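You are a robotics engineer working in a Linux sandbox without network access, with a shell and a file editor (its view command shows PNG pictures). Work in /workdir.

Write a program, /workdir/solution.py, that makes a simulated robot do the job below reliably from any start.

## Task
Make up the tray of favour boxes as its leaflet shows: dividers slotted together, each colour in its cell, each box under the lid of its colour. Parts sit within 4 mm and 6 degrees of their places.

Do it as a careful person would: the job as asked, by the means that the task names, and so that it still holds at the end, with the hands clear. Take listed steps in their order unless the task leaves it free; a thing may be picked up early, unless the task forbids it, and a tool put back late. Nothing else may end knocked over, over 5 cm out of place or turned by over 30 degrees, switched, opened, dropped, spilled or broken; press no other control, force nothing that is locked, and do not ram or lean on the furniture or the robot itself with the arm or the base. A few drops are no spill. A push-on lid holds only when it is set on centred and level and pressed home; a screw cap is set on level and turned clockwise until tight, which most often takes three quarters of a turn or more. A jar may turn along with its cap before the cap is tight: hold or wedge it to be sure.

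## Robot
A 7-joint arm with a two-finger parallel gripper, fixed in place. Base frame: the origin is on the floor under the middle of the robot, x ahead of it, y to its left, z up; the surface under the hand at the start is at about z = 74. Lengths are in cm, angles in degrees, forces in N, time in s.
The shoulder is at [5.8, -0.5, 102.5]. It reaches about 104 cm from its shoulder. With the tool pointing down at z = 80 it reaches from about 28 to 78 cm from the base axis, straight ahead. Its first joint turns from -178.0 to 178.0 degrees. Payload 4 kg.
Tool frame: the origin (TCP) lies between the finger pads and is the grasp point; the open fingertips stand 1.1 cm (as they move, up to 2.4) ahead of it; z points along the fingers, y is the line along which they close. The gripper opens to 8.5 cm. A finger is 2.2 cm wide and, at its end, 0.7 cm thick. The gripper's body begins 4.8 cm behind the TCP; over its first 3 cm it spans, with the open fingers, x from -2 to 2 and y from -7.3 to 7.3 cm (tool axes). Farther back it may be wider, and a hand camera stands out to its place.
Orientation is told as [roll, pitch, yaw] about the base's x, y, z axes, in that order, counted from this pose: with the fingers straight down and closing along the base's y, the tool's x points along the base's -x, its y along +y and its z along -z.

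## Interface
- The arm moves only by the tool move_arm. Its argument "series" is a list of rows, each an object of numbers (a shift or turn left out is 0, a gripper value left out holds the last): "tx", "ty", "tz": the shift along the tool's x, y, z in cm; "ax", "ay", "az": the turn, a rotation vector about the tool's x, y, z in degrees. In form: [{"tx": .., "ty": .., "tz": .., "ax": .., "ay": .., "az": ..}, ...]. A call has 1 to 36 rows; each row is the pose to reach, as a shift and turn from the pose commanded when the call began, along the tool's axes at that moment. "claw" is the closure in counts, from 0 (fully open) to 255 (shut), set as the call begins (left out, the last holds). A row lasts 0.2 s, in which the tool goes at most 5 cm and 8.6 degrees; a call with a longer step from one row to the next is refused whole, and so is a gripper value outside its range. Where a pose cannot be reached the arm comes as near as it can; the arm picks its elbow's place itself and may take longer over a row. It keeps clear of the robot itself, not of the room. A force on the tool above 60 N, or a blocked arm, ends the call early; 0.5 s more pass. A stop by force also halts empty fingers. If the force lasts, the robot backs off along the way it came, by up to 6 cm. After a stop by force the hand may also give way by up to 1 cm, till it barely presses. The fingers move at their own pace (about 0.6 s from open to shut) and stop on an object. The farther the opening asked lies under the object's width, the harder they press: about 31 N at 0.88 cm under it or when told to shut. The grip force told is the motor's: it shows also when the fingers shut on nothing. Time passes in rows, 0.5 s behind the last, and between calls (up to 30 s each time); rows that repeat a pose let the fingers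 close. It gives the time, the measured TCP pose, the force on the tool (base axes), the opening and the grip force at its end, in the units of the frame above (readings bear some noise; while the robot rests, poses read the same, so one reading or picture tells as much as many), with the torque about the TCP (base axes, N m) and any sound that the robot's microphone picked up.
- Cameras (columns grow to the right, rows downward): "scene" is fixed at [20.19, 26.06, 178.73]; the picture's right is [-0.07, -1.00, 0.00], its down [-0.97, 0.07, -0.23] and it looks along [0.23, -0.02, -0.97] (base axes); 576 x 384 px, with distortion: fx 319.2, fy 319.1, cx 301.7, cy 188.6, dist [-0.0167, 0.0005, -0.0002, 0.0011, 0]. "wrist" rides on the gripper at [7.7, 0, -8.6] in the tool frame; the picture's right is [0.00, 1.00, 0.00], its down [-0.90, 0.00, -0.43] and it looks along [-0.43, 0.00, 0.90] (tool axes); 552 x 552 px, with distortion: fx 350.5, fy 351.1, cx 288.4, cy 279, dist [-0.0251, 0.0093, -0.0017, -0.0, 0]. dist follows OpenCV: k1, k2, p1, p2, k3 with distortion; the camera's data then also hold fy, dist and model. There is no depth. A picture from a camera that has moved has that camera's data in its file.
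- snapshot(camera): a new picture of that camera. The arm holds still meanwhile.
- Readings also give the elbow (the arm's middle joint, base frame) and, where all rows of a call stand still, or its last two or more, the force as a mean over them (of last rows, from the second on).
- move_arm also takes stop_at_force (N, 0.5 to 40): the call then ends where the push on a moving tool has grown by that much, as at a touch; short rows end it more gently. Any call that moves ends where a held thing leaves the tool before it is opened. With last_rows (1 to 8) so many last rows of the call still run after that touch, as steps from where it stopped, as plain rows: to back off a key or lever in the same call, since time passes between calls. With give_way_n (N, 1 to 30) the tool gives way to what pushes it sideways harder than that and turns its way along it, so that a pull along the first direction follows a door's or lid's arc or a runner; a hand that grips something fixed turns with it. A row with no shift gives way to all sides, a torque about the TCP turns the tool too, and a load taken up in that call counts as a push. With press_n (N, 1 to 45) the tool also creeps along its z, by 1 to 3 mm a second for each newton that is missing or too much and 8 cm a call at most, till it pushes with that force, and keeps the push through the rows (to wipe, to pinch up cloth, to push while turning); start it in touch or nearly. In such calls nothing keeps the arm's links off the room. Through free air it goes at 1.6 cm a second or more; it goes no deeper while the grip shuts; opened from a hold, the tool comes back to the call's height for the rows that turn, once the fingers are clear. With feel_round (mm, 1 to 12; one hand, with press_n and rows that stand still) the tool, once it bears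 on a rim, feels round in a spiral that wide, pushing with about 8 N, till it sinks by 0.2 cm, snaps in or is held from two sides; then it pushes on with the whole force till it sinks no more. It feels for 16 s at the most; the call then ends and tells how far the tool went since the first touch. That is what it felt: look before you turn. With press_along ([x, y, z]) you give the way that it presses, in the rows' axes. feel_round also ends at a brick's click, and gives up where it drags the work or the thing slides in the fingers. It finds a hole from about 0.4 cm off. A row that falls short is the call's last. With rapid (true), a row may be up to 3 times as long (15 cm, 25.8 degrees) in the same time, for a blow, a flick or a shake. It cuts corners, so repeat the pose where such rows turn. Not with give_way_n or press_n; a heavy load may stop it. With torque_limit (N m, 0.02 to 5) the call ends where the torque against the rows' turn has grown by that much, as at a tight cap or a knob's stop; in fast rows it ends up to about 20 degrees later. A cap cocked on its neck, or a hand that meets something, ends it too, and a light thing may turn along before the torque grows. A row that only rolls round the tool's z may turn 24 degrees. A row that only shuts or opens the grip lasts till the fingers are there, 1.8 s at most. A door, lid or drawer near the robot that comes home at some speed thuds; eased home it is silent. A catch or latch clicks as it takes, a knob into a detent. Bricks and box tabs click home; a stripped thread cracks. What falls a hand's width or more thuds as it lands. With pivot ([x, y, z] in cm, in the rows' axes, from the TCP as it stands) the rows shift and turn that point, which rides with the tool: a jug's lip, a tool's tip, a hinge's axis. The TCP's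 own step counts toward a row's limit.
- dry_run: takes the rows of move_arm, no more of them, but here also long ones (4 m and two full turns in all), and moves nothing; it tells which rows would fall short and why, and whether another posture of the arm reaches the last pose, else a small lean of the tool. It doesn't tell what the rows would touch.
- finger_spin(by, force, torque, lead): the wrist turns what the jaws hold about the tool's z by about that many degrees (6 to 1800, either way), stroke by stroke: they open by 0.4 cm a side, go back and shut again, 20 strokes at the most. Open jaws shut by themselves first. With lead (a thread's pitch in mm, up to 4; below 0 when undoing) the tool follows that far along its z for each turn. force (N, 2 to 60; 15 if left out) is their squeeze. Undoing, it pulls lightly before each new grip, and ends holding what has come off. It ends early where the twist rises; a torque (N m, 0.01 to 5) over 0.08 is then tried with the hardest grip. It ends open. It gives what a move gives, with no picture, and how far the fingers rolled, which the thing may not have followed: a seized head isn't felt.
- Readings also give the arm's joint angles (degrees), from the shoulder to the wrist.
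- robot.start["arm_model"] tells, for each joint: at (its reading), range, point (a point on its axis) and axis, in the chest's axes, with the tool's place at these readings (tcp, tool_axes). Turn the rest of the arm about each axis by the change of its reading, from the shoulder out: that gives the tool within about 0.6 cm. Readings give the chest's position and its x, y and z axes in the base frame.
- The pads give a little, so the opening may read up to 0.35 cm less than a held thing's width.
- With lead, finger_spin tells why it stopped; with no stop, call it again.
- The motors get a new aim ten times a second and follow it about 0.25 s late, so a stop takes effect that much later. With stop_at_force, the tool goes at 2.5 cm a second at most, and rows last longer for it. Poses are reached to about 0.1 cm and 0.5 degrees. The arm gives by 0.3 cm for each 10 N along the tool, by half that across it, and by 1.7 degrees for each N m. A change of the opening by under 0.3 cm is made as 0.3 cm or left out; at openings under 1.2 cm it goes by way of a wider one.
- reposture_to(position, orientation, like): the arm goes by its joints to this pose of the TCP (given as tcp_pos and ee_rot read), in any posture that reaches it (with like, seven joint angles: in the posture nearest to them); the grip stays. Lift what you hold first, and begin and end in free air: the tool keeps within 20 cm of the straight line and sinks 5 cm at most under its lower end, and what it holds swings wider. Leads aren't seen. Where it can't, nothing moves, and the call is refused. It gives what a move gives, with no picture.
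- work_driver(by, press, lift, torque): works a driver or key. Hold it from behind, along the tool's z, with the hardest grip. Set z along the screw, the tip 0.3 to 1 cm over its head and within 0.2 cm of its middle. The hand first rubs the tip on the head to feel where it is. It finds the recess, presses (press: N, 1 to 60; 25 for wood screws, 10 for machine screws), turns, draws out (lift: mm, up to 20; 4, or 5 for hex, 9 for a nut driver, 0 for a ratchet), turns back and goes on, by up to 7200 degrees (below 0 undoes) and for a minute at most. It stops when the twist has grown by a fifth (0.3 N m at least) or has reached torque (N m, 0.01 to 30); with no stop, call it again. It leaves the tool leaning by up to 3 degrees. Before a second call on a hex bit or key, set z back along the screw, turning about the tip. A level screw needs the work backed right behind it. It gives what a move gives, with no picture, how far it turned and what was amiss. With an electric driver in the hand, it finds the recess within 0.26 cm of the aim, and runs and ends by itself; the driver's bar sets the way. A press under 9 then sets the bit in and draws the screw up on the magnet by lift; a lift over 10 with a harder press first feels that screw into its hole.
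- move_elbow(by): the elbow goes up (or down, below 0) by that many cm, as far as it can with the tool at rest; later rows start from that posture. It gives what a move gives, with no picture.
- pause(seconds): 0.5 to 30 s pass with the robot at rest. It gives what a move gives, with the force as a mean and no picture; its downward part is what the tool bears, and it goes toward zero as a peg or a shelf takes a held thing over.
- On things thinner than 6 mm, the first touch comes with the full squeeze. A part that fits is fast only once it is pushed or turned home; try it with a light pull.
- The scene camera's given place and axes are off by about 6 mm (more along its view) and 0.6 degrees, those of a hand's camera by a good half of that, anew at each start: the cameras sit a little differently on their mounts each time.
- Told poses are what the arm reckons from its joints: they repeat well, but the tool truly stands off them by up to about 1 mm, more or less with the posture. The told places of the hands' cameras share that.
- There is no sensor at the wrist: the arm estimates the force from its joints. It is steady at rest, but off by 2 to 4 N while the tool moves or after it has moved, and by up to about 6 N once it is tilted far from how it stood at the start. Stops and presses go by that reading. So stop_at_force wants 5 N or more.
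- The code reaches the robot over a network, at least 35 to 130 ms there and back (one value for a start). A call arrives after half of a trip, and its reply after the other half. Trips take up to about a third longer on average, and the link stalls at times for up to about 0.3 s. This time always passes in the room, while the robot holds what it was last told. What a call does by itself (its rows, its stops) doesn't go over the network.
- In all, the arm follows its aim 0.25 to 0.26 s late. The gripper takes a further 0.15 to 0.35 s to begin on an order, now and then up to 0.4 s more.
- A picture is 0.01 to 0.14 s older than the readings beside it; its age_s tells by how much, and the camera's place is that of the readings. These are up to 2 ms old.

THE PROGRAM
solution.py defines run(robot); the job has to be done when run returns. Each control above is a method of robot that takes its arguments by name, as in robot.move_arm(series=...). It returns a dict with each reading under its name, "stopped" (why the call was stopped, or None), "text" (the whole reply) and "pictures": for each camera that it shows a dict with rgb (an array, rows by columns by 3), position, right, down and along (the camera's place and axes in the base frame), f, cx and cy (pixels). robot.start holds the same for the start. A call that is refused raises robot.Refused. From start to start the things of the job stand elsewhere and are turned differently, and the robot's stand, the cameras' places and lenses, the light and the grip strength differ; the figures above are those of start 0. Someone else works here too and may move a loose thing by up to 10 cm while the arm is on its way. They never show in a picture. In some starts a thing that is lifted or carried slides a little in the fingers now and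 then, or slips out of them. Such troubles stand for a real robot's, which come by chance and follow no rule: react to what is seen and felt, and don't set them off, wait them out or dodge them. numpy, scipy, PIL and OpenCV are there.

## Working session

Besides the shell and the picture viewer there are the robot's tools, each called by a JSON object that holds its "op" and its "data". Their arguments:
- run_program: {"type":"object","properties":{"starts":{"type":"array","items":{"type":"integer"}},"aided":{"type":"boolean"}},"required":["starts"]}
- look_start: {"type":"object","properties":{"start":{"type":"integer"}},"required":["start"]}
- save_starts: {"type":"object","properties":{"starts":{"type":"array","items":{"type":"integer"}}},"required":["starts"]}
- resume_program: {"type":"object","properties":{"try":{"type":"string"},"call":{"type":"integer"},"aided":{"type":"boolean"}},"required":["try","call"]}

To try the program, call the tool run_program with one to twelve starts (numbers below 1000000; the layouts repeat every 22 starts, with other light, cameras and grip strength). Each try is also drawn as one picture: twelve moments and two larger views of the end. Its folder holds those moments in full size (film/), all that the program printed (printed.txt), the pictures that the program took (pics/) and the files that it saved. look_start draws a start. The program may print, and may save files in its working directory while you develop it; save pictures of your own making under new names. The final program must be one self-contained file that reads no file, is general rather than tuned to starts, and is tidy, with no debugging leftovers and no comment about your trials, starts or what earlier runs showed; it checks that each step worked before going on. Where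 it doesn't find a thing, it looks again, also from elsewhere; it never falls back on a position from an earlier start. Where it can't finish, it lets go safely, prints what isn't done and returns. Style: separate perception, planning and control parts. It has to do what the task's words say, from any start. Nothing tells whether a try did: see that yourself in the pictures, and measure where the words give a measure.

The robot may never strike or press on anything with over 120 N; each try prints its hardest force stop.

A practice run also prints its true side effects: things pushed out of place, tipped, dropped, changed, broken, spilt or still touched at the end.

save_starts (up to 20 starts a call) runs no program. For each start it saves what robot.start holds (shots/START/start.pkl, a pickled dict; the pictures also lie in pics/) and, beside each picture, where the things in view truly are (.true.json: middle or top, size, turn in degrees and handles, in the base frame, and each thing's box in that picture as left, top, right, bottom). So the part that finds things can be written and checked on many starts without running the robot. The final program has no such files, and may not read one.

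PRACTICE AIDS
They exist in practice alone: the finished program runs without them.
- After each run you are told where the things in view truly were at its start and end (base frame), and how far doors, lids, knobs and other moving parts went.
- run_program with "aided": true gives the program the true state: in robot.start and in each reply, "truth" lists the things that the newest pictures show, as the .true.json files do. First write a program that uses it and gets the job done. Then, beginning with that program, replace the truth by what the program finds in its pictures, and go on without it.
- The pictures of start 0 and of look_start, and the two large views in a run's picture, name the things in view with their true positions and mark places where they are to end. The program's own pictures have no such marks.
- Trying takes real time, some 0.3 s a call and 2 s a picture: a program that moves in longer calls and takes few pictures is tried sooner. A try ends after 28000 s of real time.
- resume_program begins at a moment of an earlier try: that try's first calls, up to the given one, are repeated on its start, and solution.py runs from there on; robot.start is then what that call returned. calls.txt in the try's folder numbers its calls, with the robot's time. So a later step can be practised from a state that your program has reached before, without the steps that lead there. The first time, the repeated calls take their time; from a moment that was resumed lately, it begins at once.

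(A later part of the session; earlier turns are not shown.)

```bash
cd /workdir && cat src/d_world.py
```

```text
# ======================================================================================
# Perception: calibrating the hand's camera, and the map of the table
# ======================================================================================

UNCALIBRATED = (3.0, 3.0, 1.0, 1.0, 1.0, 20.0)
UNSETTLED = (1.0, 1.0, 0.5, 3.0, 3.0, 5.0)    # how free the pose of a part is that has just been let go


def footprint(view):
    """Where the middle of the picture falls on the table."""
    ray = view.camera.R[:, 2]
    return view.camera.t + ray * (TABLE_Z - view.camera.t[2]) / ray[2]


def sweep(view, shapes, freedom=RESTING):
    """Sightings of the given shapes anywhere on the table in this picture."""
    return find_standing(view, shapes, footprint(view), 0.85 * (view.camera.t[2] - TABLE_Z), freedom)


def adjust(tracks, mount):
    """The mount error that makes all pictures agree on where the bodies stand.

    `tracks` lists, for each body, its sightings. Returns the mount, the bodies and the scatter (px).
    """
    firsts = [sightings[0].body for sightings in tracks]
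    marks = []
    for number, sightings in enumerate(tracks):
        for sighting in sightings:
            view, body, period = sighting.view, sighting.body, symmetry(sighting.body.shape)
            trace = Trace(view, body, (), 3)
            offset, found = trace.nearest_edges(1.0)
            twist = Pose(R=turn("z", period * round((body.pose.yaw - firsts[number].pose.yaw) / period)))
            marks.append((number, view, twist.apply(body.shape.points[trace.index]), trace.normals,
                          trace.pixels + offset[:, None] * trace.normals, trace.weights * found))
    weight = np.concatenate([mark[5] for mark in marks])

    def poses(x):
        return [Pose.flat(a, b, TABLE_Z, yaw) for a, b, yaw in x[6:].reshape(-1, 3)]

    def residuals(x):
        for view in {mark[1] for mark in marks}:
            view.set_mount(x[:6])
        placed = poses(x)
        return np.concatenate([((view.project(placed[number].apply(points)) - pixels) * normals).sum(1)
                               for number, view, points, normals, pixels, _ in marks])

    x = np.r_[mount, np.ravel([(*body.pose.t[:2], body.pose.yaw) for body in firsts])]
    base = residuals(x)
    jacobian = np.array([(residuals(x + 1e-3 * axis) - base) * 1e3 for axis in np.eye(len(x))]).T
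    for scale in (30, 10, 4, 2, 1, 0.6, 0.4, 0.4):
        error = residuals(x)
        robust = weight / (1 + (error / scale) ** 2)
        x = x - np.linalg.solve(jacobian.T @ (jacobian * robust[:, None]) + 0.1 * np.eye(len(x)),
                                jacobian.T @ (robust * error))
    scatter = float(np.median(np.abs(residuals(x)[weight > 0.5])))
    return x[:6], [Body(body.shape, pose) for body, pose in zip(firsts, poses(x))], scatter


def calibrate(views, sightings):
    """(mount, scatter) from rough sightings of the same things in pictures taken from several sides."""
    tracks = []
    for sighting in sorted(sightings, key=lambda s: -s.merit):
        same = [t for t in tracks if (t[0].body.shape, t[0].colour) == (sighting.body.shape, sighting.colour)]
        if not same:
            tracks.append([sighting])
        elif np.linalg.norm(same[0][0].body.middle - sighting.body.middle) < 2.5:
            same[0].append(sighting)
    mount, scatter = np.zeros(6), np.inf
    for reach in (0.4, 0.15, 0.1, None):
        tracks = [t for t in tracks if len(t) > 1]
        if len(tracks) < 3:
            return mount, np.inf
        mount, bodies, scatter = adjust(tracks, mount)
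        for view in views:
            view.set_mount(mount)
        if reach:
            tracks = [follow_through(views, body, reach, [b for b in bodies if b is not body]) for body in bodies]
    return mount, scatter


def follow_through(views, body, reach, others):
    """The good sightings of a body in those pictures that show it."""
    others = neighbours(body, others)
    sightings = [Sighting(view, track(view, body, reach, others, (1, 1, 0.05, 0.1, 0.1, 3), 1.5), others)
                 for view in views if view.shows(body.points()[::5]).mean() > 0.6]
    return [sighting for sighting in sightings if sighting.support > 0.6 and sighting.in_view > 0.5]


def neighbours(body, bodies, distance=8.0):
    """Those of the bodies that stand near enough to hide a part of this one."""
    return [other for other in bodies if other is not body
            and np.linalg.norm(other.middle - body.middle) < distance + (other.shape.size[0] + body.shape.size[0]) / 2]


def part_name(sighting):
    shape = sighting.body.shape
    if shape in (BOX, LID):
        return f"{sighting.colour} {'box' if shape is BOX else 'lid'}"
    return "tray" if shape is TRAY else "rack"


def confirm(sighting, views, others):
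    """How well all the pictures that show this place bear a sighting out."""
    merits = []
    for view in views:
        if view is sighting.view:
            merits.append(sighting.merit)
        elif view.shows(sighting.body.points()[::5], None, others).mean() > 0.8:
            again = Sighting(view, track(view, sighting.body, 0.25, others, turn_reach=2), others)
            merits.append(max(again.merit, 0) if again.colour == sighting.colour else 0.3 * again.support)
    return (sum(merits) + 0.2) / (len(merits) + 0.5)


def levelled(body, height):
    """The body as it truly lies if it is about level on a surface of that height; otherwise unchanged."""
    axis = np.abs(body.pose.R[2]).argmax()
    upward = body.pose.R[:, axis] * np.sign(body.pose.R[2, axis])
    R = Rotation.from_rotvec(np.cross(upward, UP)).as_matrix() @ body.pose.R
    level = Body(body.shape, lying(body.shape, R).shifted(np.r_[body.middle[:2], height]))
    close = angle_between(upward, UP) < 6 and abs(level.middle[2] - body.middle[2]) < 0.31
    return level if close else body


class Table:
    """What is known of the things on the table, kept up to date from pictures.

    `parts` holds each thing as it was last seen; `lost` tells where to look for those in doubt.
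    """

    def __init__(self):
        self.mount = np.zeros(6)
        self.parts = {}
        self.lost = {}
        self.leaflet = None
        self.ground = []

    def bodies(self, *but):
        return [body for name, body in self.parts.items() if name not in but]

    def enter(self, name, body):
        """Records where a thing is; what stands in the tray goes along with it."""
        old = self.parts.get(name)
        if name == "tray":
            back = old.pose.R[:, 1] if old else body.middle - SHOULDER
            body = Body(TRAY, body.pose.turned("z", 180 * (body.pose.R[:2, 1] @ back[:2] < 0)))
            for other, part in self.parts.items():
                if old and (np.abs(old.pose.local(part.middle)[:2]) < TRAY.size[:2] / 2).all():
                    self.parts[other] = part.carried(body.pose @ old.pose.inverse())
        self.parts[name] = body
        self.lost.pop(name, None)

    def doubt(self, name):
        self.lost[name] = self.parts[name].middle

    def take_in(self, views, wanted):
        """Enters the wanted things that the pictures show standing on the table; returns their names."""
        screens = [self.leaflet] if self.leaflet else []
        shapes = [shape for shape in (TRAY, RACK, BOX, LID) if shape in map(shape_of, wanted)]
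        sightings = []
        for sighting in sorted((s for view in views for s in sweep(view, shapes)), key=lambda s: -s.merit):
            name = part_name(sighting)
            repeated = any(name == part_name(s) and np.linalg.norm(s.body.middle - sighting.body.middle) < 0.5
                           for s in sightings)
            if not repeated and sighting.view.shows(sighting.body.middle[None], None, screens)[0]:
                sightings.append(sighting)
        rated = sorted(((confirm(s, views, screens), s) for s in sightings), key=lambda pair: -pair[0])
        found = {}
        for credit, sighting in rated:
            name = part_name(sighting)
            if name not in found and credit > 0.42 and not any(overlap(sighting.body, b) for b in found.values()):
                found[name] = sighting.body
        names = [name for name in found if name in wanted]
        for name in names:
            self.enter(name, found[name])
        return names

    def take_in_dividers(self, views):
        """Enters the dividers, if one of the pictures shows all three standing in the rack."""
        rack = self.parts["rack"]
        for view in sorted(views, key=lambda v: -unit(rack.middle - v.camera.t) @ v.camera.R[:, 2]):
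            if view.shows(rack.points()).mean() > 0.7:
                bodies = sorted((sighting.body for sighting in find_racked(view, rack)),
                                key=lambda body: (body.shape is SHORT, np.linalg.norm(body.middle - SHOULDER)))
                if [body.shape for body in bodies] == [LONG, SHORT, SHORT]:
                    self.parts.update(zip(DIVIDERS, bodies))
                    return

    def see(self, views, name, reach, held=(), freedom=RESTING):
        """Looks for a thing near its known place and updates that; tells whether it was seen."""
        body = self.parts[name]
        others = neighbours(body, self.bodies(name)) + list(held)
        sightings = [Sighting(view, track(view, body, reach, others, freedom), others) for view in views]
        for sighting in sightings: note(name, sighting, body)
        well_lit = body.pose.tilt < 1 and body.pose.t[2] < TABLE_Z + 0.1
        good = [s for s in sightings if s.support > 0.68 and s.in_view > (0.1 if name == "tray" else 0.25)
                and (s.colour in (None, paint_of(name)) or not well_lit)]
        if good:
            self.enter(name, max(good, key=lambda s: s.support + 0.3 * s.in_view).body)
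        return bool(good)

    def in_sight(self, views, name):
        """Whether at least two of the pictures should show most of a thing."""
        body = self.parts[name]
        others = neighbours(body, self.bodies(name))
        return sum(support(view, body, others)[1] > 0.7 for view in views) >= 2

    def review(self, views, names):
        """Brings those of the things up to date that the pictures should show."""
        moved = [name for name in names
                 if name in self.parts and self.in_sight(views, name) and not self.see(views, name, 0.8)]
        if moved:
            self.take_in(views, moved)

    def rediscover(self, views, name, middle, reach):
        """Searches the pictures for a lost thing; returns how sure the best guess is, and its place."""
        if name in ("tray", "rack"):
            seen = name in self.parts and self.see(views, name, 0.8) or self.take_in(views, [name])
            return float(bool(seen)), middle
        known = self.bodies(name)
        credit, body = find_fallen(views, shape_of(name), paint_of(name), middle, reach, known)
        note('fallen', name, credit, body.middle, body.pose.tilt)
        if credit > 0.6:
            self.enter(name, levelled(body, TABLE_Z))
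        return credit, body.middle


def see_in_hand(view, body):
    """A sighting of a held body: it may have slid along the pads, or turned between them."""
    frame = Pose(view.hand.pose.apply([0, 0, 1.7]), view.hand.pose.R)
    thin = body.shape in (LONG, SHORT)
    freedom = (0.04, 0.1, 0.02, 0.1, 0.2, 0.4) if thin else (0.5, 0.1, 0.5, 0.4, 5.0, 0.4)
    ranges = {1: 0.15} if thin else {0: 0.25, 1: 0.15}
    sighting = Sighting(view, refine([view], search(view, body, ranges, (), frame), freedom, (), frame))
    if sighting.support < 0.8 and not thin:
        slid = search(view, body, {0: 1.2, 2: 0.9, 4: 14}, (), frame)
        slid = search(view, slid, {0: 0.1, 1: 0.15, 2: 0.1}, (), frame)
        sighting = max(sighting, Sighting(view, refine([view], slid, freedom, (), frame)), key=lambda s: s.support)
    return sighting
```

```bash
cd /workdir && cat src/e_plan.py
```

```text
# ======================================================================================
# Planning: tool poses, reach and clearance
# ======================================================================================

UPPER_ARM, FOREARM, WRIST_LENGTH = 42.08, 31.43, 30.94    # the last: from the wrist's bend to the TCP
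REACH = (26.0, 72.3)    # of the wrist's bend, from the shoulder
PACE = 4.0    # cm a row
HOVER, READY = 4.5, 2.2    # how far before a grip the hand stops to look, and starts to feel its way


def tool_pose(position, heading, pitch=0.0, roll=0.0):
    """Fingers down, the camera looking toward `heading`; pitch swings the tips that way too."""
    return Pose(position, turn("z", heading) @ turn("y", -pitch) @ turn("x", roll) @ TOOL_DOWN)


def tool_angles(pose):
    heading, pitch, roll = Rotation.from_matrix(pose.R @ TOOL_DOWN).as_euler("ZYX", degrees=True)
    return np.array([heading, -pitch, roll])


def lean(pose):
    return 180 - pose.tilt


def azimuth(point):
    return bearing(point - SHOULDER)


def radius(point):
    return float(np.linalg.norm((point - SHOULDER)[:2]))


def around(azimuth_, radius_, z):
    return np.r_[SHOULDER[:2] + radius_ * turn("z", azimuth_)[:2, 0], z]


def wrist_turn(pose):
    """Roughly the last joint's angle at this pose: 0 with the camera on the side away from the robot."""
    return wrap(tool_angles(pose)[0] - azimuth(pose.t) + 180)


def reachable(pose, allowance=0.0):
    return REACH[0] < np.linalg.norm(pose.backed(WRIST_LENGTH).t - SHOULDER) < REACH[1] + allowance


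def comfortable(pose, slack=0.0):
    """Whether the arm reaches the pose with its elbow up and the wrist neither straight nor at a stop."""
    if not reachable(pose, slack / 10):
        return False
    wrist = pose.backed(WRIST_LENGTH).t - SHOULDER
    span = np.linalg.norm(wrist)
    dip = np.arccos(min((FOREARM ** 2 + span ** 2 - UPPER_ARM ** 2) / (2 * FOREARM * span), 1))
    across = unit(np.cross(UP, wrist))
    forearm = Rotation.from_rotvec(dip * across).apply(wrist)
    hinge = np.cross(forearm, pose.R[:, 2])
    rough = wrist_turn(pose)
    last_joint = rough + wrap(bearing(hinge @ pose.R[:, [1, 0]] * [-1, 1]) - rough)
    return (12 - slack < angle_between(forearm, pose.R[:, 2]) < 108 + slack
            and angle_between(hinge, across) < 80 + slack and max(abs(rough), abs(last_joint)) < 160 + slack)


def path_between(start, goal, start_turn, pace):
    """Poses along a straight line, turning the way round that keeps the last joint off its stop."""
    a, b = tool_angles(start), tool_angles(goal)
    a[0] = azimuth(start.t) + start_turn - 180
    b[0] = azimuth(goal.t) + wrist_turn(goal) - 180
    if abs(wrap(b[0] - a[0])) < 25:
        b[0] = a[0] + wrap(b[0] - a[0])
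    turning = np.hypot(abs(b[0] - a[0]) + abs(b[2] - a[2]), b[1] - a[1])
    count = int(np.ceil(1.3 * max(np.linalg.norm(goal.t - start.t) / pace, turning / 7.5, 0.1)))
    share = np.arange(1, count + 1) / count
    share -= 0.3 * np.sin(2 * np.pi * share) / (2 * np.pi)
    return [tool_pose(start.t + k * (goal.t - start.t), *(a + k * (b - a))) for k in share]


def lowest_point(pose, opening, held=None):
    corners = hand_shape(opening, whole=True).corners
    if held:
        corners = np.vstack([corners, held.corners()])
    return pose.apply(corners)[:, 2].min()


def gap_to(pose, opening, points, enough):
    """The least distance between the hand at this pose and the points, or `enough` if it is more."""
    hand = hand_shape(opening, whole=True)
    local = pose.local(points)
    near = np.abs(local[:, 1]) < 7.5 + enough
    local = local[near & (local[:, 2] < 2.5 + enough) & (np.abs(local[:, 0] - 3) < 8.5 + enough)]
    return min(Body(hand, Pose()).distance(local), enough)


class Room:
    """The space over the table: the things in it, and the level at which the hand passes over them."""

    def __init__(self, bodies, leaflet, uncertain=False):
        self.bodies = bodies
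        self.leaflet = leaflet.cloud() if leaflet else np.zeros((0, 3))
        self.cloud = np.vstack([self.leaflet] + [body.cloud() for body in bodies])
        tops = [body.corners()[:, 2].max() for body in bodies]
        self.level = max(tops + [TABLE_Z + (9.0 if uncertain else 4.5)]) + 1.5

    def about(self, point, reach):
        """The same room, with only what lies within reach of a point."""
        part = copy.copy(self)
        part.cloud = self.cloud[np.linalg.norm((self.cloud - point)[:, :2], axis=1) < reach]
        return part

    def clearance(self, pose, opening, enough=0.8):
        """The hand's room at this pose; the table's height is well known, so less will do there."""
        return min(gap_to(pose, opening, self.cloud, enough), 2 * (lowest_point(pose, opening) - TABLE_Z) - 0.15)

    def aloft(self, pose, opening, held=None):
        """The pose, raised if need be till the hand and its load pass over all the parts."""
        return pose.raised(max(self.level - lowest_point(pose, opening, held), 0))

    def leeway(self, pose, opening, held):
        """The least clearance at a pose where a part is taken or left, and on the ways there and back."""
        closed = held.width
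        stops = [(pose, opening), (pose, closed), (pose.backed(READY), opening), (pose.backed(HOVER), opening),
                 (self.aloft(pose.backed(HOVER), opening), opening), (self.aloft(pose, closed, held), closed)]
        least = np.inf
        for stop, width in stops:
            least = min(least, self.clearance(stop, width)) if least > 0 else least
        return least if least < 0 or all(comfortable(stop) for stop, _ in stops) else -1.0

    def route(self, start, goal, start_turn, opening, held):
        """A path between two poses that are aloft: within reach, and clear of the leaflet."""
        wanted = min(gap_to(pose, opening, self.leaflet, 2.7) for pose in (start, goal)) - 0.2
        rated = []
        for limit in (None, 68, 60, 52, 44):
            stations = [self.aloft(drawn_in(pose, limit), opening, held) for pose in (start, goal)] if limit else []
            path, turn_ = [start], start_turn
            for station in stations + [goal]:
                path += path_between(path[-1], station, turn_, PACE)
                turn_ = wrist_turn(station)
            rise = max(self.level - 0.3 - lowest_point(pose, opening, held) for pose in path)
            if rise > 0:
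                path = [start] + [pose.raised(rise) for pose in path] + path_between(goal.raised(rise), goal, turn_, PACE)
            merit = min(gap_to(pose, opening, self.leaflet, wanted) for pose in path)
            merit -= 10 * (not all(reachable(pose, 0.8) for pose in path[1:]))
            merit -= 0.1 * (not all(comfortable(pose, 10) for pose in path[1:] if lean(pose) > 20))
            rated.append((merit, path[1:]))
            if merit >= wanted:
                break
        return max(rated, key=lambda pair: pair[0])[1]


def drawn_in(pose, limit):
    """The pose with an upright tool, no farther out than the limit."""
    return tool_pose(around(azimuth(pose.t), min(radius(pose.t), limit), pose.t[2]), tool_angles(pose)[0])


# ======================================================================================
# Planning: where to look from
# ======================================================================================


def survey_poses():
    """Poses high over the table, from which the hand's camera covers all that the arm can reach."""
    inner = [tool_pose(around(a, 50, TABLE_Z + 34), a - 180) for a in (70, 35, 0)]
    outer = [tool_pose(around(a, 66, TABLE_Z + 34), a - 180, -14) for a in (-20, 7, 34, 61)]
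    return inner + outer


def leaflet_poses(tray):
    """Poses from which the camera faces the leaflet, which stands beyond the tray."""
    turns = [azimuth(tray.middle) + extra for extra in (-8, -28, 12, 32, 2, -18, 22, -45)]
    return [tool_pose(around(a, 66, TABLE_Z + 34), a - 180, -35) for a in turns]


def calibration_poses(tray, height):
    """Poses round the tray: turning the camera about the tool shows how it truly sits."""
    return [tool_pose(np.r_[tray.middle[:2], TABLE_Z + height + more], azimuth(tray.middle) + extra)
            for extra, more in ((-315, 7), (-225, 0), (-135, 7), (-45, 0))]


def inspection_poses(point, distance, room):
    """Poses from which the camera sees a place from four sides, leaning out where the arm is too short."""
    point = np.r_[point[:2], TABLE_Z + 1]
    poses = []
    for extra in (-315, -225, -135, -45):
        for outward in (0, -8, 8, 16, 24, 32, 40, 48):
            R = turn("z", azimuth(point)) @ turn("y", -outward) @ turn("z", extra) @ turn("y", -10) @ TOOL_DOWN
            pose = room.aloft(Pose(point - R @ (CAMERA_IN_TOOL + distance * SIGHT_LINE), R), FULL_OPENING)
            if reachable(pose) and gap_to(pose, FULL_OPENING, room.leaflet, 3.0) == 3.0:
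                poses.append(pose)
                break
    return poses


def search_points(first, ground):
    """Places to look at for a thing: where it should be, then all over the known part of the table."""
    hull = cv2.convexHull(np.float32(ground))
    grid = [around(a, r, TABLE_Z) for r in (38, 52, 66, 80) for a in np.arange(-60, 120, np.degrees(16 / r))]
    grid = [point for point in grid if cv2.pointPolygonTest(hull, point[:2], True) > -12]
    return [first] + sorted(grid, key=lambda point: np.linalg.norm(point - first))


# ======================================================================================
# Planning: how to take a part, and how to put it down for a better grip
# ======================================================================================

LEAN_LIMIT = 62.0
TOP_GRIP = {BOX: 0.9, LID: 0.7, LONG: 1.3, SHORT: 1.3}    # how far the fingertips reach down a part's sides
GRIP_SPOTS = {LONG: (0.0, -4.6, 4.6, -6.6, 6.6), SHORT: (1.8, -1.8, -4.0, 4.0)}    # along a divider; the first is best
ASKEW = (*range(-14, 15, 2), -22, 22, -30, 30, -35, 35)
OVERHANG = 0.85    # of a flat divider's top edge, beyond the box that it is laid on
PAD = np.array([(x, 0, -z) for x in np.arange(-1.0, 1.1, 0.2) for z in np.arange(0.1, 3.0, 0.2)])


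class Held(Body):
    """A part in the tool's frame, with its width between the jaws."""

    def __init__(self, shape, pose, width):
        super().__init__(shape, pose)
        self.width = width

    def tool_for(self, part_pose):
        return part_pose @ self.pose.inverse()


@functools.cache
def rests(shape):
    """(picks still needed, pose, base height) for each way in which a part can be put down."""
    if shape in (BOX, LID):
        turns = [(1, np.eye(3))] + [(2, turn(axis, a)) for axis in "xy" for a in (-90, 90)] + [(3, turn("x", 180))]
        return [(picks, lying(shape, R), 0.0) for picks, R in turns]
    perch = (0, BOX_SIDE / 2 + OVERHANG - DIVIDER_HEIGHT / 2, BOX_HEIGHT)
    flat = [lying(shape, R).shifted(perch) for R in (turn("x", -90), turn("z", 180) @ turn("x", 90))]
    return ([(1, Pose(), 0.0)] + [(2, pose, BOX_HEIGHT) for pose in flat]
            + [(3, lying(shape, turn("x", a)), 0.0) for a in (-145, 145)])


def possible_rests(held, margin):
    """Those rests that a part can be brought to while it is held like this."""
    tools = [(rest, held.tool_for(rest[1])) for rest in rests(held.shape)]
    return [(*rest, lean(tool)) for rest, tool in tools
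            if lean(tool) < LEAN_LIMIT - 10 * min(margin, 0) and lowest_point(tool, held.width) > margin]


class Grip:
    """A way to hold a part. `picks` counts the further picks before the part can go into the tray.

    A divider may be gripped askew: it then tips about its lower edge till it is square in the jaws.
    """

    def __init__(self, shape, tip, width, final=False, askew=0.0):
        tool = tip.backed(fingertip_reach(width))
        self.held = Held(shape, tool.inverse(), width)
        self.on_part = Pose(R=turn("x", askew)) @ tool
        self.by_edges = width == DIVIDER_HEIGHT
        swing = 2 * DIVIDER_HEIGHT * np.sin(np.radians(abs(askew)))
        self.opening = round(width + (0.8 if self.by_edges else max(1.3, 0.6 + swing)), 2)
        offsets = np.abs(tip.apply(PAD) - (0, 0, shape.size[2] / 2))
        self.contact = 0.04 * (offsets < shape.size / 2 + 1e-6).all(1).sum()
        options = [(picks, slant) for picks, _, _, slant in possible_rests(self.held, 0.12)]
        self.picks, slant = (0, 0.0) if final else min(options, default=(None, 0.0))
        self.merit = 0.2 * min(self.contact * (7 if self.by_edges else 1), 3) - 1e-4 * slant ** 2 - 0.03 * abs(askew)


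def carton_grips(shape):
    """Grips on a box or lid: across two walls at any slant, or across its height."""
    middle = (0, 0, shape.size[2] / 2)
    for side, pitch in itertools.product((0, 90, 180, 270), range(-180, 180, 5)):
        axes = tool_pose(middle, side, pitch)
        surface = (shape.size / 2 / np.maximum(np.abs(axes.R[:, 2]), 1e-6)).min()
        for offset, depth in itertools.product((0, -1.3, 1.3), (0.55, TOP_GRIP[shape], 1.25, 1.8, 2.4)):
            final = (pitch, offset, depth) == (0, 0, TOP_GRIP[shape])
            yield Grip(shape, axes @ Pose((offset, 0, depth - surface)), shape.size[1], final)
    for side, roll, short in itertools.product(range(0, 360, 15), (-90, 90), (0.8, 1.6)):
        yield Grip(shape, tool_pose(middle, side, 0, roll).backed(short), shape.size[2])


def divider_grips(shape):
    """Grips on a divider: by its faces from above or below, or by its long edges."""
    height, best_spot, half = DIVIDER_HEIGHT, GRIP_SPOTS[shape][0], shape.size[0] / 2
    for side in (Pose(), Pose().turned("z", 180)):
        for spot in GRIP_SPOTS[shape]:
            for depth, askew in itertools.product((TOP_GRIP[shape], 1.0, 0.8), ASKEW):
                final = (spot, depth) == (best_spot, TOP_GRIP[shape]) and abs(askew) < 15
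                yield Grip(shape, side @ tool_pose((spot, 0, height - depth), 0), DIVIDER_THICKNESS, final, askew)
            for pitch, roll in itertools.product((0, -15, 15, -30, 30, -45, 45), (0, 180)):
                yield Grip(shape, side @ tool_pose((spot, 0, height / 2), 0, pitch, roll), DIVIDER_THICKNESS)
        spots = GRIP_SPOTS[shape] + (-half, half, -half - 0.5, half + 0.5)
        for spot, roll, tilt, pitch in itertools.product(spots, (-90, 90), (0, -8, 8, -16, 16), (0, -20, 20)):
            axes = side @ tool_pose((spot, 0, height / 2), 0, 0, roll + tilt).turned("y", pitch)
            reach = 0.05 + 1.1 * (np.sin(np.radians(abs(tilt))) - np.sin(np.radians(abs(pitch))))
            yield Grip(shape, axes.backed(-reach), height)


@functools.cache
def grips(shape):
    """All the ways to hold a part that lead somewhere, in the part's frame."""
    found = carton_grips(shape) if shape in (BOX, LID) else divider_grips(shape)
    return [grip for grip in found if grip.picks is not None and grip.contact > (0.1 if grip.by_edges else 1.1)]


def choose_grip(body, room, whim=lambda: 0.0, most_picks=3):
    """The grip that needs the fewest further picks, with room for the hand and little lean; or None."""
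    room, own = room.about(body.middle, 40), body.cloud()
    ranked = []
    for grip in grips(body.shape):
        pose = body.pose @ grip.on_part
        if grip.picks <= most_picks and lean(pose) < LEAN_LIMIT and reachable(pose):
            prior = grip.merit - 10 * grip.picks - 1e-4 * lean(pose) ** 2 - 0.001 * abs(wrist_turn(pose))
            ranked.append((prior + whim(), grip, pose))
    best = (-np.inf, None)
    for prior, grip, pose in sorted(ranked, key=lambda entry: -entry[0]):
        if prior + 0.8 < best[0]:
            break
        leeway = room.leeway(pose, grip.opening, grip.held)
        if leeway > 0.05 and prior + leeway > best[0] and gap_to(pose, grip.opening, own, 0.1) == 0.1:
            best = (prior + leeway, grip)
    return best[1]


def choose_drag(body, room, whim):
    """(the shut hand's pose on top of a part that cannot be gripped, the shift that frees it); or None."""
    near, cloud = room.about(body.middle, 40), body.cloud()
    central = cloud[np.linalg.norm((cloud - body.middle)[:, :2], axis=1) < 2.6]
    top = central[np.argmax(central[:, 2] - 0.1 * np.linalg.norm((central - body.middle)[:, :2], axis=1))]
    rated = []
    for heading, outward in itertools.product(range(0, 360, 30), (0, 20, 40)):
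        R = turn("z", azimuth(top)) @ turn("y", -outward) @ turn("z", heading) @ TOOL_DOWN
        pose = Pose(top, R).backed(fingertip_reach(0.0))
        if comfortable(pose) and comfortable(room.aloft(pose, 0.0)):
            rated.append((near.clearance(pose.raised(0.2), 0.0) - 0.01 * outward, pose))
    if not rated:
        return None
    pose = max(rated, key=lambda pair: pair[0])[1]
    rated = []
    for heading, length in itertools.product(range(0, 360, 45), (1.0, 2.5)):
        shift = length * turn("z", body.pose.yaw + heading)[:, 0]
        moved = Body(body.shape, body.pose.shifted(shift))
        squeeze = min(moved.distance(near.cloud), near.clearance(pose.shifted(shift).raised(0.2), 0.0), 0.3)
        rated.append((5 * squeeze + bool(choose_grip(moved, room)) + 0.1 * length + whim(), shift))
    return pose, max(rated, key=lambda pair: pair[0])[1]


def free_sites(room, ground, origin, count=8):
    """Places between the known things, within upright reach, with much room round them."""
    hull = cv2.convexHull(np.float32(ground))
    tree = cKDTree(room.cloud[:, :2])
    spots = [around(a, r, TABLE_Z) for a in np.arange(-40, 100, 2.0) for r in np.arange(40, 67, 2.0)]
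    spots = [spot for spot in spots if cv2.pointPolygonTest(hull, spot[:2], False) > 0]
    spots.sort(key=lambda spot: 0.03 * np.linalg.norm(spot - origin) - min(tree.query(spot[:2])[0], 8.0))
    chosen = []
    for spot in spots:
        if len(chosen) < count and all(np.linalg.norm(spot - other) > 3.5 for other in chosen):
            chosen.append(spot)
    return [Pose.flat(*spot, yaw) for spot in chosen for yaw in range(0, 360, 15)]


def choose_rest(held, room, ground, origin, whim=lambda: 0.0):
    """Where and how to put the held part down so that its next grip is a better one; or None."""
    stands = [body for body in room.bodies
              if body.shape is BOX and body.pose.tilt < 1 and abs(body.pose.t[2] - TABLE_Z) < 0.1]
    perches = [stand.pose.turned("z", yaw) for stand in stands for yaw in (0, 90, 180, 270)]
    sites = free_sites(room, ground, origin)
    rated = []
    for picks, rest, base, slant in possible_rests(held, -0.3):
        for site in perches if base else sites:
            body = Body(held.shape, site @ rest)
            tool, near = held.tool_for(body.pose), room.about(site.t, 40)
            space = 3.0 if base else min(body.distance(near.about(site.t, 12).cloud), 3.0)
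            if space > 0.7 and comfortable(tool):
                leeway = near.leeway(tool.raised(0.5), held.width + 1.6, held)
                if leeway > 0.2:
                    rated.append((leeway + 0.4 * space - 10 * picks - 0.01 * np.linalg.norm(site.t - origin)
                                  - 0.002 * abs(wrist_turn(tool)) + whim(), picks, body))
    rated.sort(key=lambda entry: -entry[0])
    for _, picks, body in rated[:30]:
        if choose_grip(body, room, most_picks=picks - 1):
            return body
    return rated[0][2] if rated else None


# ======================================================================================
# Planning: the places in the tray, and the ways into them
# ======================================================================================

RIM = TRAY_HEIGHT - TRAY_WALL
# For each part: how deep it goes, how far its first corner dips, how high its middle is when that
# corner is in, and its shifts toward that corner, first to clear the wall and then to meet it.
ENTRIES = {LONG: (RIM, 0.4, -0.05, -0.25, 0.12), SHORT: (RIM, 0.4, -0.05, -0.25, 0.12),
           BOX: (RIM, 0.5, 0.12, -0.25, 0.12), LID: (BOX_HEIGHT - LID_SEAT, 0.55, 0.15, 0.17, -0.1)}


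def assembly_steps(colour_plan):
    """{name: place on the tray's floor} in the leaflet's order: dividers, back row, front row, lids."""
    steps = dict(zip(DIVIDERS, [Pose()] + [Pose.flat(s * CELL_PITCH / 2, 0, 0, 90) for s in (-1, 1)]))
    cells = [Pose(((k % 3 - 1) * CELL_PITCH, (0.5 - k // 3) * CELL_PITCH, 0)) for k in range(6)]
    steps.update({f"{colour_plan[k]} box": cells[k] for k in (0, 1, 2, 3, 5, 4)})
    steps.update({f"{colour_plan[k]} lid": cells[k].raised(LID_SEAT) for k in range(6)})
    return steps


def references(name):
    """The things that a part's place is measured from."""
    return {LID: [name.replace("lid", "box")], SHORT: ["tray", "long divider"]}.get(shape_of(name), ["tray"])


def place_of(name, steps, parts):
    """A part's place, as the things that it fits onto truly stand."""
    place = parts["tray"].pose.raised(TRAY_WALL) @ steps[name]
    base = parts.get(references(name)[-1])
    if base and base.shape is BOX:
        return base.pose.raised(LID_SEAT)
    if base and base.shape is LONG:
        slots = place.local(base.pose.apply([(s * CELL_PITCH / 2, 0, 0) for s in (-1, 1)]))
        return place @ Pose(np.clip(min(slots, key=np.linalg.norm), (-0.06, -0.12, 0), (0.06, 0.12, 0)))
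    return place


def sits_at(body, place):
    offset = place.local(body.pose.t)
    twist = abs(wrap(body.pose.yaw - place.yaw, symmetry(body.shape)))
    return (np.linalg.norm(offset[:2]) < 0.35 and abs(offset[2]) < 0.3 and body.pose.tilt < 5.5
            and twist < (2.5 if body.shape is LONG else 5.5))


class Entry:
    """A way into a place: one corner dips in and meets the wall, then the part comes level and goes down."""

    def __init__(self, held, spin, corner, fall):
        self.spin, self.corner, self.fall = spin, np.array([*corner, 0.0]), fall
        self.depth, dip, lift, clear, meet = ENTRIES[held.shape]
        lever = self.corner * held.shape.size / 2
        dipped = Rotation.from_rotvec(np.cross(UP, lever) * dip / (lever @ lever)).as_matrix()
        level = max(-0.5, fall - self.depth)
        stations = [(clear, dip + 0.35, dipped), (clear, lift, dipped), (meet, lift, dipped),
                    (meet, level, np.eye(3)), (0, max(level - 0.1, fall - self.depth), np.eye(3))]
        self.stations = [Pose(shift * self.corner + (self.depth + z) * UP, R).turned("z", spin)
                         for shift, z, R in stations]

    def tool_path(self, held, place):
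        return [held.tool_for(place @ station) for station in self.stations]

    def seated(self, place):
        return place.turned("z", self.spin)


def choose_entry(held, place, room, whim=lambda: 0.0):
    """The way in on which the fingers get lowest and the part keeps farthest from its neighbours; or None."""
    shape, near = held.shape, room.about(place.t, 25)
    rivals = [body.cloud() for body in room.bodies if body.shape is shape is LID]
    rivals = np.vstack([np.zeros((0, 3))] + rivals)
    corners = itertools.product((-1, 1), (-1, 1) if shape in (BOX, LID) else (0,))
    rated = []
    for corner, spin in itertools.product(corners, range(0, 360, symmetry(shape))):
        tool = held.tool_for(place.turned("z", spin))
        fall = next((h for h in np.arange(0, 1.5, 0.05)
                     if min(near.clearance(tool.raised(h), held.width + more) for more in (0, 0.6)) > 0.12), 1.5)
        entry = Entry(held, spin, corner, fall)
        path = entry.tool_path(held, place)
        if all(comfortable(pose, 4) for pose in path + [room.aloft(tool, held.width, held)]):
            fingers = min(near.clearance(pose, held.width, 0.3) for pose in path[:3])
            gap = min(Body(shape, place @ entry.stations[1]).distance(rivals), 0.4)
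            rated.append((2 * fingers + 2 * gap - fall - 0.001 * abs(wrist_turn(tool)) + 0.3 * whim(), entry))
    return max(rated, key=lambda pair: pair[0])[1] if rated else None
```

```bash
cd /workdir && cat src/f_control.py src/g_job.py
```

```text
# ======================================================================================
# Control: the arm and its gripper
# ======================================================================================

SQUEEZE = 0.3    # how far under a part's width the jaws are driven
TOUCH = 5.0    # N


class Setback(Exception):
    """A step did not work out; it may be tried again."""


class Dropped(Setback):
    """The jaws have lost their load."""


def claw_for(opening):
    return int(np.clip(round(255 * (1 - opening / FULL_OPENING)), 0, 255))


class Arm:
    """Moves the tool to poses in the base frame, and keeps track of the pose last commanded."""

    def __init__(self, robot):
        self.robot = robot
        self.reading = robot.start
        self.aim = self.pose
        self.load_width = None
        self.tool_in_camera = told_camera(robot.start["pictures"]["wrist"]).inverse() @ self.pose

    @property
    def pose(self):
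        turned = Rotation.from_euler("xyz", self.reading["ee_rot"], degrees=True).as_matrix()
        return Pose(self.reading["tcp_pos"], turned @ TOOL_DOWN)

    @property
    def opening(self):
        return self.reading["grip_width"]

    @property
    def wrist_turn(self):
        turn_ = wrist_turn(self.aim)
        return turn_ + 360 * round((self.reading["joint angles"][6] - turn_) / 360)

    def follow(self, poses, **options):
        """Runs through the poses; returns False if a touch that was asked for ended the move early."""
        for first in range(0, len(poses), 20):
            part = poses[first:first + 20]
            steps = [self.aim.inverse() @ pose for pose in part]
            rows = [np.r_[step.t, Rotation.from_matrix(step.R).as_rotvec(degrees=True)].tolist() for step in steps]
            try:
                self.reading = self.robot.move_arm(
                    series=[dict(zip(("tx", "ty", "tz", "ax", "ay", "az"), row)) for row in rows], **options)
            except self.robot.Refused as refusal:
                raise Setback(f"a move was refused ({refusal})") from refusal
            stopped = self.reading["stopped"]
            self.take_stock(part[-1], stopped)
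            if self.load_width and (self.opening < self.load_width - 0.18 or "left the tool" in (stopped or "")):
                self.load_width = None
                raise Dropped("the jaws are empty")
            if stopped and "stop_at_force" in options:
                return False
            if stopped or np.linalg.norm(self.aim.t - part[-1].t) > 2.5 or self.aim.angle_to(part[-1]) > 8:
                raise Setback(f"the arm did not get to its goal ({stopped or 'out of reach'})")
        return True

    def take_stock(self, asked, stopped):
        """Works out what is now commanded: what was asked, unless the readings say otherwise."""
        pose = self.pose
        slack = np.array([0.15, 0.15, 0.0 if stopped else 0.15 + 0.04 * abs(self.reading["wrist_force"][2])])
        position = pose.t + np.clip(asked.t - pose.t, -slack, slack)
        far = np.linalg.norm(asked.t[:2] - pose.t[:2]) > 0.5
        self.aim = Pose(pose.t if far else position, asked.R if asked.angle_to(pose) < 1.0 else pose.R)

    def move(self, goal, pace=PACE):
        self.follow(path_between(self.aim, goal, self.wrist_turn, pace))

    def settle(self, goal, tolerance):
        """Moves to the goal and corrects by the readings; returns by how much the aim had to be off it."""
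        aim = goal
        for _ in range(3):
            self.move(aim, 2.5)
            error = np.cross(goal.R[:, 2], np.cross(goal.t - self.pose.t, goal.R[:, 2]))
            note('settle', error, self.pose.angle_to(goal))
            if np.linalg.norm(error) < tolerance:
                break
            aim = aim.shifted(0.6 * np.clip(error, -0.2, 0.2))
        if np.linalg.norm(goal.t - self.pose.t) > 0.4 or self.pose.angle_to(goal) > 2.5:
            raise Setback("the arm cannot hold the pose")
        return self.aim.t - goal.t

    def feel(self, stations, step=0.15, force=TOUCH):
        """Goes slowly through the stations; returns False if it touched something on the way."""
        path = [self.aim]
        for station in stations:
            a, b = path[-1], station
            turning = Rotation.from_matrix(a.R.T @ b.R).as_rotvec()
            count = int(np.ceil(max(np.linalg.norm(b.t - a.t) / step, a.angle_to(b) / 1.5, 0.1)))
            path += [Pose(a.t + k * (b.t - a.t), a.R @ Rotation.from_rotvec(k * turning).as_matrix())
                     for k in np.arange(1, count + 1) / count]
        free = self.follow(path[1:], stop_at_force=force)
        note('feel', free, self.pose.t - path[-1].t, self.reading['wrist_force'])
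        return free

    def grip(self, width):
        """Shuts the jaws on a part of that width, and checks that they hold it."""
        self.load_width = width
        self.follow([self.aim], claw=claw_for(width - SQUEEZE))
        note('gripped', self.opening, self.reading['gripper_force'])
        if self.opening > width + 0.35:
            raise Setback("the part is not square in the jaws")

    def open(self, width, rows=1):
        self.load_width = None
        self.follow([self.aim] * rows, claw=claw_for(width))

    def picture(self):
        """(the hand camera's picture, the hand as a body)"""
        picture = self.robot.snapshot(camera="wrist")["pictures"]["wrist"]
        return picture, Body(hand_shape(self.opening), told_camera(picture) @ self.tool_in_camera)


# ======================================================================================
# The job
# ======================================================================================

PATIENCE = 14    # setbacks, and picks, that are put up with for each part


class Unfinished(Exception):
    """The job cannot be taken any further."""


class Job:
    def __init__(self, robot):
        self.arm = Arm(robot)
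        self.table = Table()
        self.steps = {}
        self.carried = None    # the name of the part in the fingers
        self.grasp = self.held = None    # that part in the tool's frame: as it was taken, and as last seen
        self.setbacks = collections.Counter()
        self.picks = collections.Counter()
        self.random = np.random.default_rng(0)

    # ---- Getting about and looking ----

    def room(self, *but):
        table = self.table
        return Room(table.bodies(*but), table.leaflet, uncertain=not self.steps or bool(table.lost))

    def whim(self, name):
        """Noise for the planner's ratings, so that a way that has failed is not simply repeated."""
        return lambda: self.random.normal(0, 0.1 * min(self.setbacks[name], 5))

    def travel(self, goal, opening=None):
        """Rises clear of the parts, then goes to the goal (or to above it, if that is low)."""
        arm, room = self.arm, self.room()
        start = room.aloft(arm.aim, arm.opening, self.held)
        if start.t[2] > arm.aim.t[2] + 0.3:
            arm.move(start if reachable(start, 1) else drawn_in(start, 66), 1.5)
        width = opening or arm.opening
        path = room.route(arm.aim, room.aloft(goal, width, self.held), arm.wrist_turn, width, self.held)
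        arm.follow(path, **({"claw": claw_for(opening)} if opening else {}))

    def look_from(self, pose, opening=None):
        self.travel(pose, opening)
        return View(*self.arm.picture(), self.table.mount)

    def tour(self, poses):
        """Pictures from as many of the poses as the arm gets to."""
        views = []
        for pose in poses:
            with contextlib.suppress(Setback):
                views.append(self.look_from(pose, FULL_OPENING))
        return views

    def inspect(self, point, distance=28):
        return self.tour(inspection_poses(point, distance, self.room()))

    # ---- Getting to know the table ----

    def survey(self):
        """Reads the leaflet, calibrates the camera and finds everything on the table."""
        table = self.table
        self.travel(Pose((*self.arm.aim.t[:2], TABLE_Z + 34), self.arm.aim.R), FULL_OPENING)
        views, rough = [], []

        def add_views(poses):
            for view in self.tour(poses):
                views.append(view)
                rough.extend(sweep(view, (TRAY, BOX, LID), UNCALIBRATED))
            return [sighting for sighting in rough if sighting.body.shape is TRAY]

        trays = add_views(survey_poses()) or add_views([pose.turned("z", 90) for pose in survey_poses()])
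        if not trays:
            raise Unfinished("the tray was not found")
        tray = max(trays, key=lambda sighting: sighting.merit).body
        colour_plan = self.study_leaflet(tray)
        self.travel(tool_pose(np.r_[tray.middle[:2], TABLE_Z + 34], azimuth(tray.middle) - 180))
        for height in (11, 14):
            add_views(calibration_poses(tray, height))
            table.mount, scatter = calibrate(views, rough)
            if scatter < 0.7:
                break
        table.take_in(views, ("tray", "rack") + BOXES + LIDS)
        table.ground = [body.pose.t[:2] for body in table.bodies() + [tray]]
        if "rack" in table.parts:
            table.take_in_dividers(views)
        self.steps = assembly_steps(colour_plan)
        for name in ("tray", "rack", *self.steps):
            if name not in table.parts:
                table.lost[name] = table.parts.get("rack", tray).middle if name in DIVIDERS else tray.middle
        note('survey', table.mount, scatter, len(table.parts))

    def study_leaflet(self, tray):
        """Finds the leaflet; returns the colours of the cells, back row first."""
        readings = []
        for pose in leaflet_poses(tray):
            facing = azimuth(pose.t)
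            readings += [read_leaflet(view, around(facing, 88, TABLE_Z), facing - 90) for view in self.tour([pose])]
            if readings and readings[-1][0] > 0.7:
                break
        merit, board, colour_plan = max(readings, key=lambda reading: reading[0], default=(0, None, None))
        note('leaflet', merit, colour_plan, board and board.t, board and board.yaw)
        if merit < 0.35:
            raise Unfinished("the leaflet could not be read")
        self.table.leaflet = Body(LEAFLET, board)
        return colour_plan

    def find(self, name):
        """Looks for a lost thing, first where it should be, and takes stock of what lies round it."""
        table = self.table
        for point in search_points(table.lost[name], table.ground):
            for distance, reach in ((28, 13), (22, 5)):
                views = self.inspect(point, distance)
                if len(views) < 2:
                    break
                table.review(views, [other for other in ("tray", "rack") if other != name])
                credit, point = table.rediscover(views, name, point, reach)
                if name not in table.lost:
                    table.review(views, [other for other in self.steps if other != name and not self.in_place(other)])
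                    self.square_up(name)
                    return
                if credit < 0.42:
                    break
        raise Unfinished(f"the {name} was not found")

    def confirm(self, view, name, reach, held=(), freedom=RESTING):
        if not self.table.see([view], name, reach, held, freedom):
            self.table.doubt(name)
            raise Setback(f"the {name} is not where it should be")

    def place_of(self, name):
        return place_of(name, self.steps, self.table.parts)

    def in_place(self, name):
        table = self.table
        return (name in table.parts and name not in table.lost and "tray" in table.parts
                and sits_at(table.parts[name], self.place_of(name)))

    def square_up(self, name):
        """Takes the noise out of the height and tilt of a part that sits in its place."""
        if name in self.steps and self.in_place(name):
            self.table.parts[name] = levelled(self.table.parts[name], self.place_of(name).t[2])

    # ---- Handling a part ----

    def fetch(self, name, grip):
        """Takes a part into the fingers."""
        arm, table = self.arm, self.table
        planned = table.parts[name]
        view = self.look_from((planned.pose @ grip.on_part).backed(HOVER), grip.opening)
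        self.confirm(view, name, 0.6)
        if np.linalg.norm(table.parts[name].middle - planned.middle) > 0.3:
            raise Setback(f"the {name} has shifted")
        goal = table.parts[name].pose @ grip.on_part
        if np.linalg.norm(arm.aim.t - goal.backed(HOVER).t) > 0.5:
            arm.move(goal.backed(HOVER), 2.0)
        offset = arm.settle(goal.backed(READY), 0.08)
        free = arm.feel([goal.backed(-0.35 * grip.by_edges).shifted(offset)], 0.2 if grip.by_edges else 0.4)
        if goal.local(arm.pose.t)[2] < -0.3:
            table.doubt(name)
            raise Setback(f"the fingers met something beside the {name}")
        if grip.by_edges and not free:
            arm.move(arm.aim.backed(0.15))
        miss = arm.pose.local(goal.t) * (1, 0, 1)
        self.grasp = self.held = Held(grip.held.shape, grip.held.pose.shifted(miss), grip.held.width)
        self.carried = name
        self.picks[name] += 1
        del table.parts[name]
        arm.grip(grip.held.width)

    def check_hold(self, view):
        """Measures the held part anew; returns it as a body in the base frame."""
        tool = view.hand.pose
        sighting = see_in_hand(view, self.grasp.carried(tool))
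        note('in hand', sighting, self.grasp.carried(tool))
        if sighting.support < 0.55:
            raise Setback(f"the {self.carried} does not sit in the fingers as it should")
        self.held = Held(self.held.shape, tool.inverse() @ sighting.body.pose, self.held.width)
        return sighting.body

    def let_go(self, pose):
        """Opens the jaws on a part that is to stay at this pose, and draws back; a divider first comes to rest."""
        arm, held = self.arm, self.held
        self.table.enter(self.carried, Body(held.shape, pose))
        self.carried = self.grasp = self.held = None
        if held.width == DIVIDER_THICKNESS:
            arm.open(0.8, 5)
        arm.open(held.width + (1.6 if held.width == DIVIDER_THICKNESS else 0.9))
        arm.move(arm.aim.backed(READY), 1.0)

    def put_down(self):
        """Sets the held part down on a free place, as nearly upright as this grip allows."""
        arm, table, name = self.arm, self.table, self.carried
        rest = choose_rest(self.held, self.room(), table.ground, arm.aim.t, self.whim(name))
        if rest is None:
            raise Setback(f"there is no room to put the {name} down")
        view = self.look_from(self.held.tool_for(rest.pose))
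        with contextlib.suppress(Setback):
            self.check_hold(view)
        goal = self.held.tool_for(rest.pose)
        arm.settle(goal.raised(1.5), 0.08)
        arm.feel([goal.raised(-0.6)])
        early = arm.pose.t[2] - goal.t[2] > 0.8
        self.let_go(rest.pose)
        if early:
            table.doubt(name)

    def plan_entry(self):
        name = self.carried
        place = self.place_of(name)
        entry = choose_entry(self.held, place, self.room(), self.whim(name))
        if entry is None:
            raise Setback(f"the {name} cannot be brought to its place with this grip")
        return entry, place

    def deliver(self):
        """Sets the held part into its place, and checks that it sits there."""
        arm, name = self.arm, self.carried
        entry, place = self.plan_entry()
        aside = 6.6 if name not in DIVIDERS else 0.0
        view = self.look_from(self.held.tool_for(entry.seated(place)) @ Pose((-aside, 0, 0)))
        load = self.check_hold(view)
        for reference in references(name):
            self.confirm(view, reference, 0.5, [load])
        place = self.place_of(name)
        path = entry.tool_path(self.held, place)
        self.travel(path[0])
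        offset = arm.settle(path[0], 0.05)
        self.check_hold(View(*arm.picture(), self.table.mount))
        if np.linalg.norm(entry.tool_path(self.held, place)[0].t - path[0].t) > 0.25:
            raise Setback(f"the {name} has slid in the fingers")
        goal = self.held.tool_for(entry.seated(place))
        if not arm.feel([pose.shifted(offset * (0.5, 0.5, 0)) for pose in path[1:]]):
            raise Setback(f"the {name} caught at the mouth of its place")
        arm.feel([Pose((*arm.aim.t[:2], goal.t[2] + entry.fall), arm.aim.R)])
        note('placed', name, entry.corner, entry.fall, arm.pose.t - goal.t, arm.reading['wrist_force'])
        if arm.pose.t[2] - goal.t[2] > max(entry.fall + 0.25, entry.depth - 0.95):
            raise Setback(f"the {name} caught on its way in")
        self.let_go(entry.seated(place))
        view = self.look_from(goal.raised(4) @ Pose((0, 4 * (name in DIVIDERS), 0)))
        self.confirm(view, name, 0.3, freedom=RESTING if name in DIVIDERS else UNSETTLED)
        if not self.in_place(name):
            self.table.doubt(name)
            raise Setback(f"the {name} does not sit in its place")
        self.square_up(name)

    def drag_free(self, name):
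        """Rests the shut fingers on a part that they cannot get round, and draws it a little way."""
        arm, table = self.arm, self.table
        drag = choose_drag(table.parts[name], self.room(name), self.whim(name))
        if drag is None:
            raise Unfinished(f"the {name} is out of reach")
        pose, shift = drag
        self.confirm(self.look_from(pose.backed(HOVER), FULL_OPENING), name, 0.6)
        arm.open(0.0)
        arm.settle(pose.raised(1.5), 0.1)
        table.doubt(name)
        arm.feel([pose.raised(-1.2)])
        if np.linalg.norm((table.parts[name].middle - self.place_of(name).t)[:2]) > 0.5:
            arm.feel([arm.aim.raised(-0.05).shifted(shift)], force=2 * TOUCH)
        raise Setback(f"the {name} had to be worked free")

    def install(self, name):
        """Takes a part, and sets it into its place if the grip is good for that."""
        grip = choose_grip(self.table.parts[name], self.room(name), self.whim(name))
        note('=====', name, grip and (grip.picks, tool_angles(self.table.parts[name].pose @ grip.on_part), grip.opening))
        if grip is None:
            self.drag_free(name)
            return
        self.fetch(name, grip)
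        if grip.picks == 0:
            self.deliver()

    # ---- The whole job ----

    def left_to_do(self):
        return [name for name in self.steps if not self.in_place(name)]

    def audit(self):
        """Looks at the finished tray from all sides; lids that are not seen to sit are put in doubt."""
        table = self.table
        views = self.inspect(table.parts["tray"].middle, 24)
        table.review(views, ["tray"])
        for name in LIDS:
            if not (table.see(views, name, 0.3, freedom=UNSETTLED) and self.in_place(name)):
                table.doubt(name)
            self.square_up(name)

    def act(self):
        """Does the next thing that the state of the table calls for; returns False when all is done."""
        table = self.table
        if self.carried:
            self.put_down()
        elif table.lost:
            self.find(next(iter(table.lost)))
        elif self.left_to_do():
            self.install(self.left_to_do()[0])
        else:
            self.audit()
            return bool(table.lost)
        return True

    def work(self):
        self.survey()
        for _ in range(PATIENCE * len(self.steps)):
            name = self.carried or (self.left_to_do() or ["tray"])[0]
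            if max(self.setbacks[name], self.picks[name]) > PATIENCE:
                raise Unfinished(f"the {name} does not go into its place")
            try:
                if not self.act():
                    return
            except Setback as setback:
                note('SETBACK', name, setback)
                self.setbacks[name] += 1
                if isinstance(setback, Dropped):
                    self.table.lost[self.carried] = self.held.carried(self.arm.pose).middle
                    self.carried = self.grasp = self.held = None
        raise Unfinished("too many steps had to be repeated")

    def stand_down(self):
        """Puts down what is in the fingers, and takes the open hand up and away."""
        arm = self.arm
        for _ in range(3):
            with contextlib.suppress(Setback):
                if self.carried and arm.load_width:
                    self.put_down()
        self.held = None
        with contextlib.suppress(Setback):
            self.travel(drawn_in(Pose((*arm.aim.t[:2], TABLE_Z + 24), arm.aim.R), 55), FULL_OPENING)


def run(robot):
    job = Job(robot)
    try:
        job.work()
        print("The tray is made up.")
    except (Unfinished, Setback) as trouble:
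        print(f"Stopped: {trouble}. Not in place: {', '.join(job.left_to_do()) or 'everything'}.")
    finally:
        job.stand_down()
```

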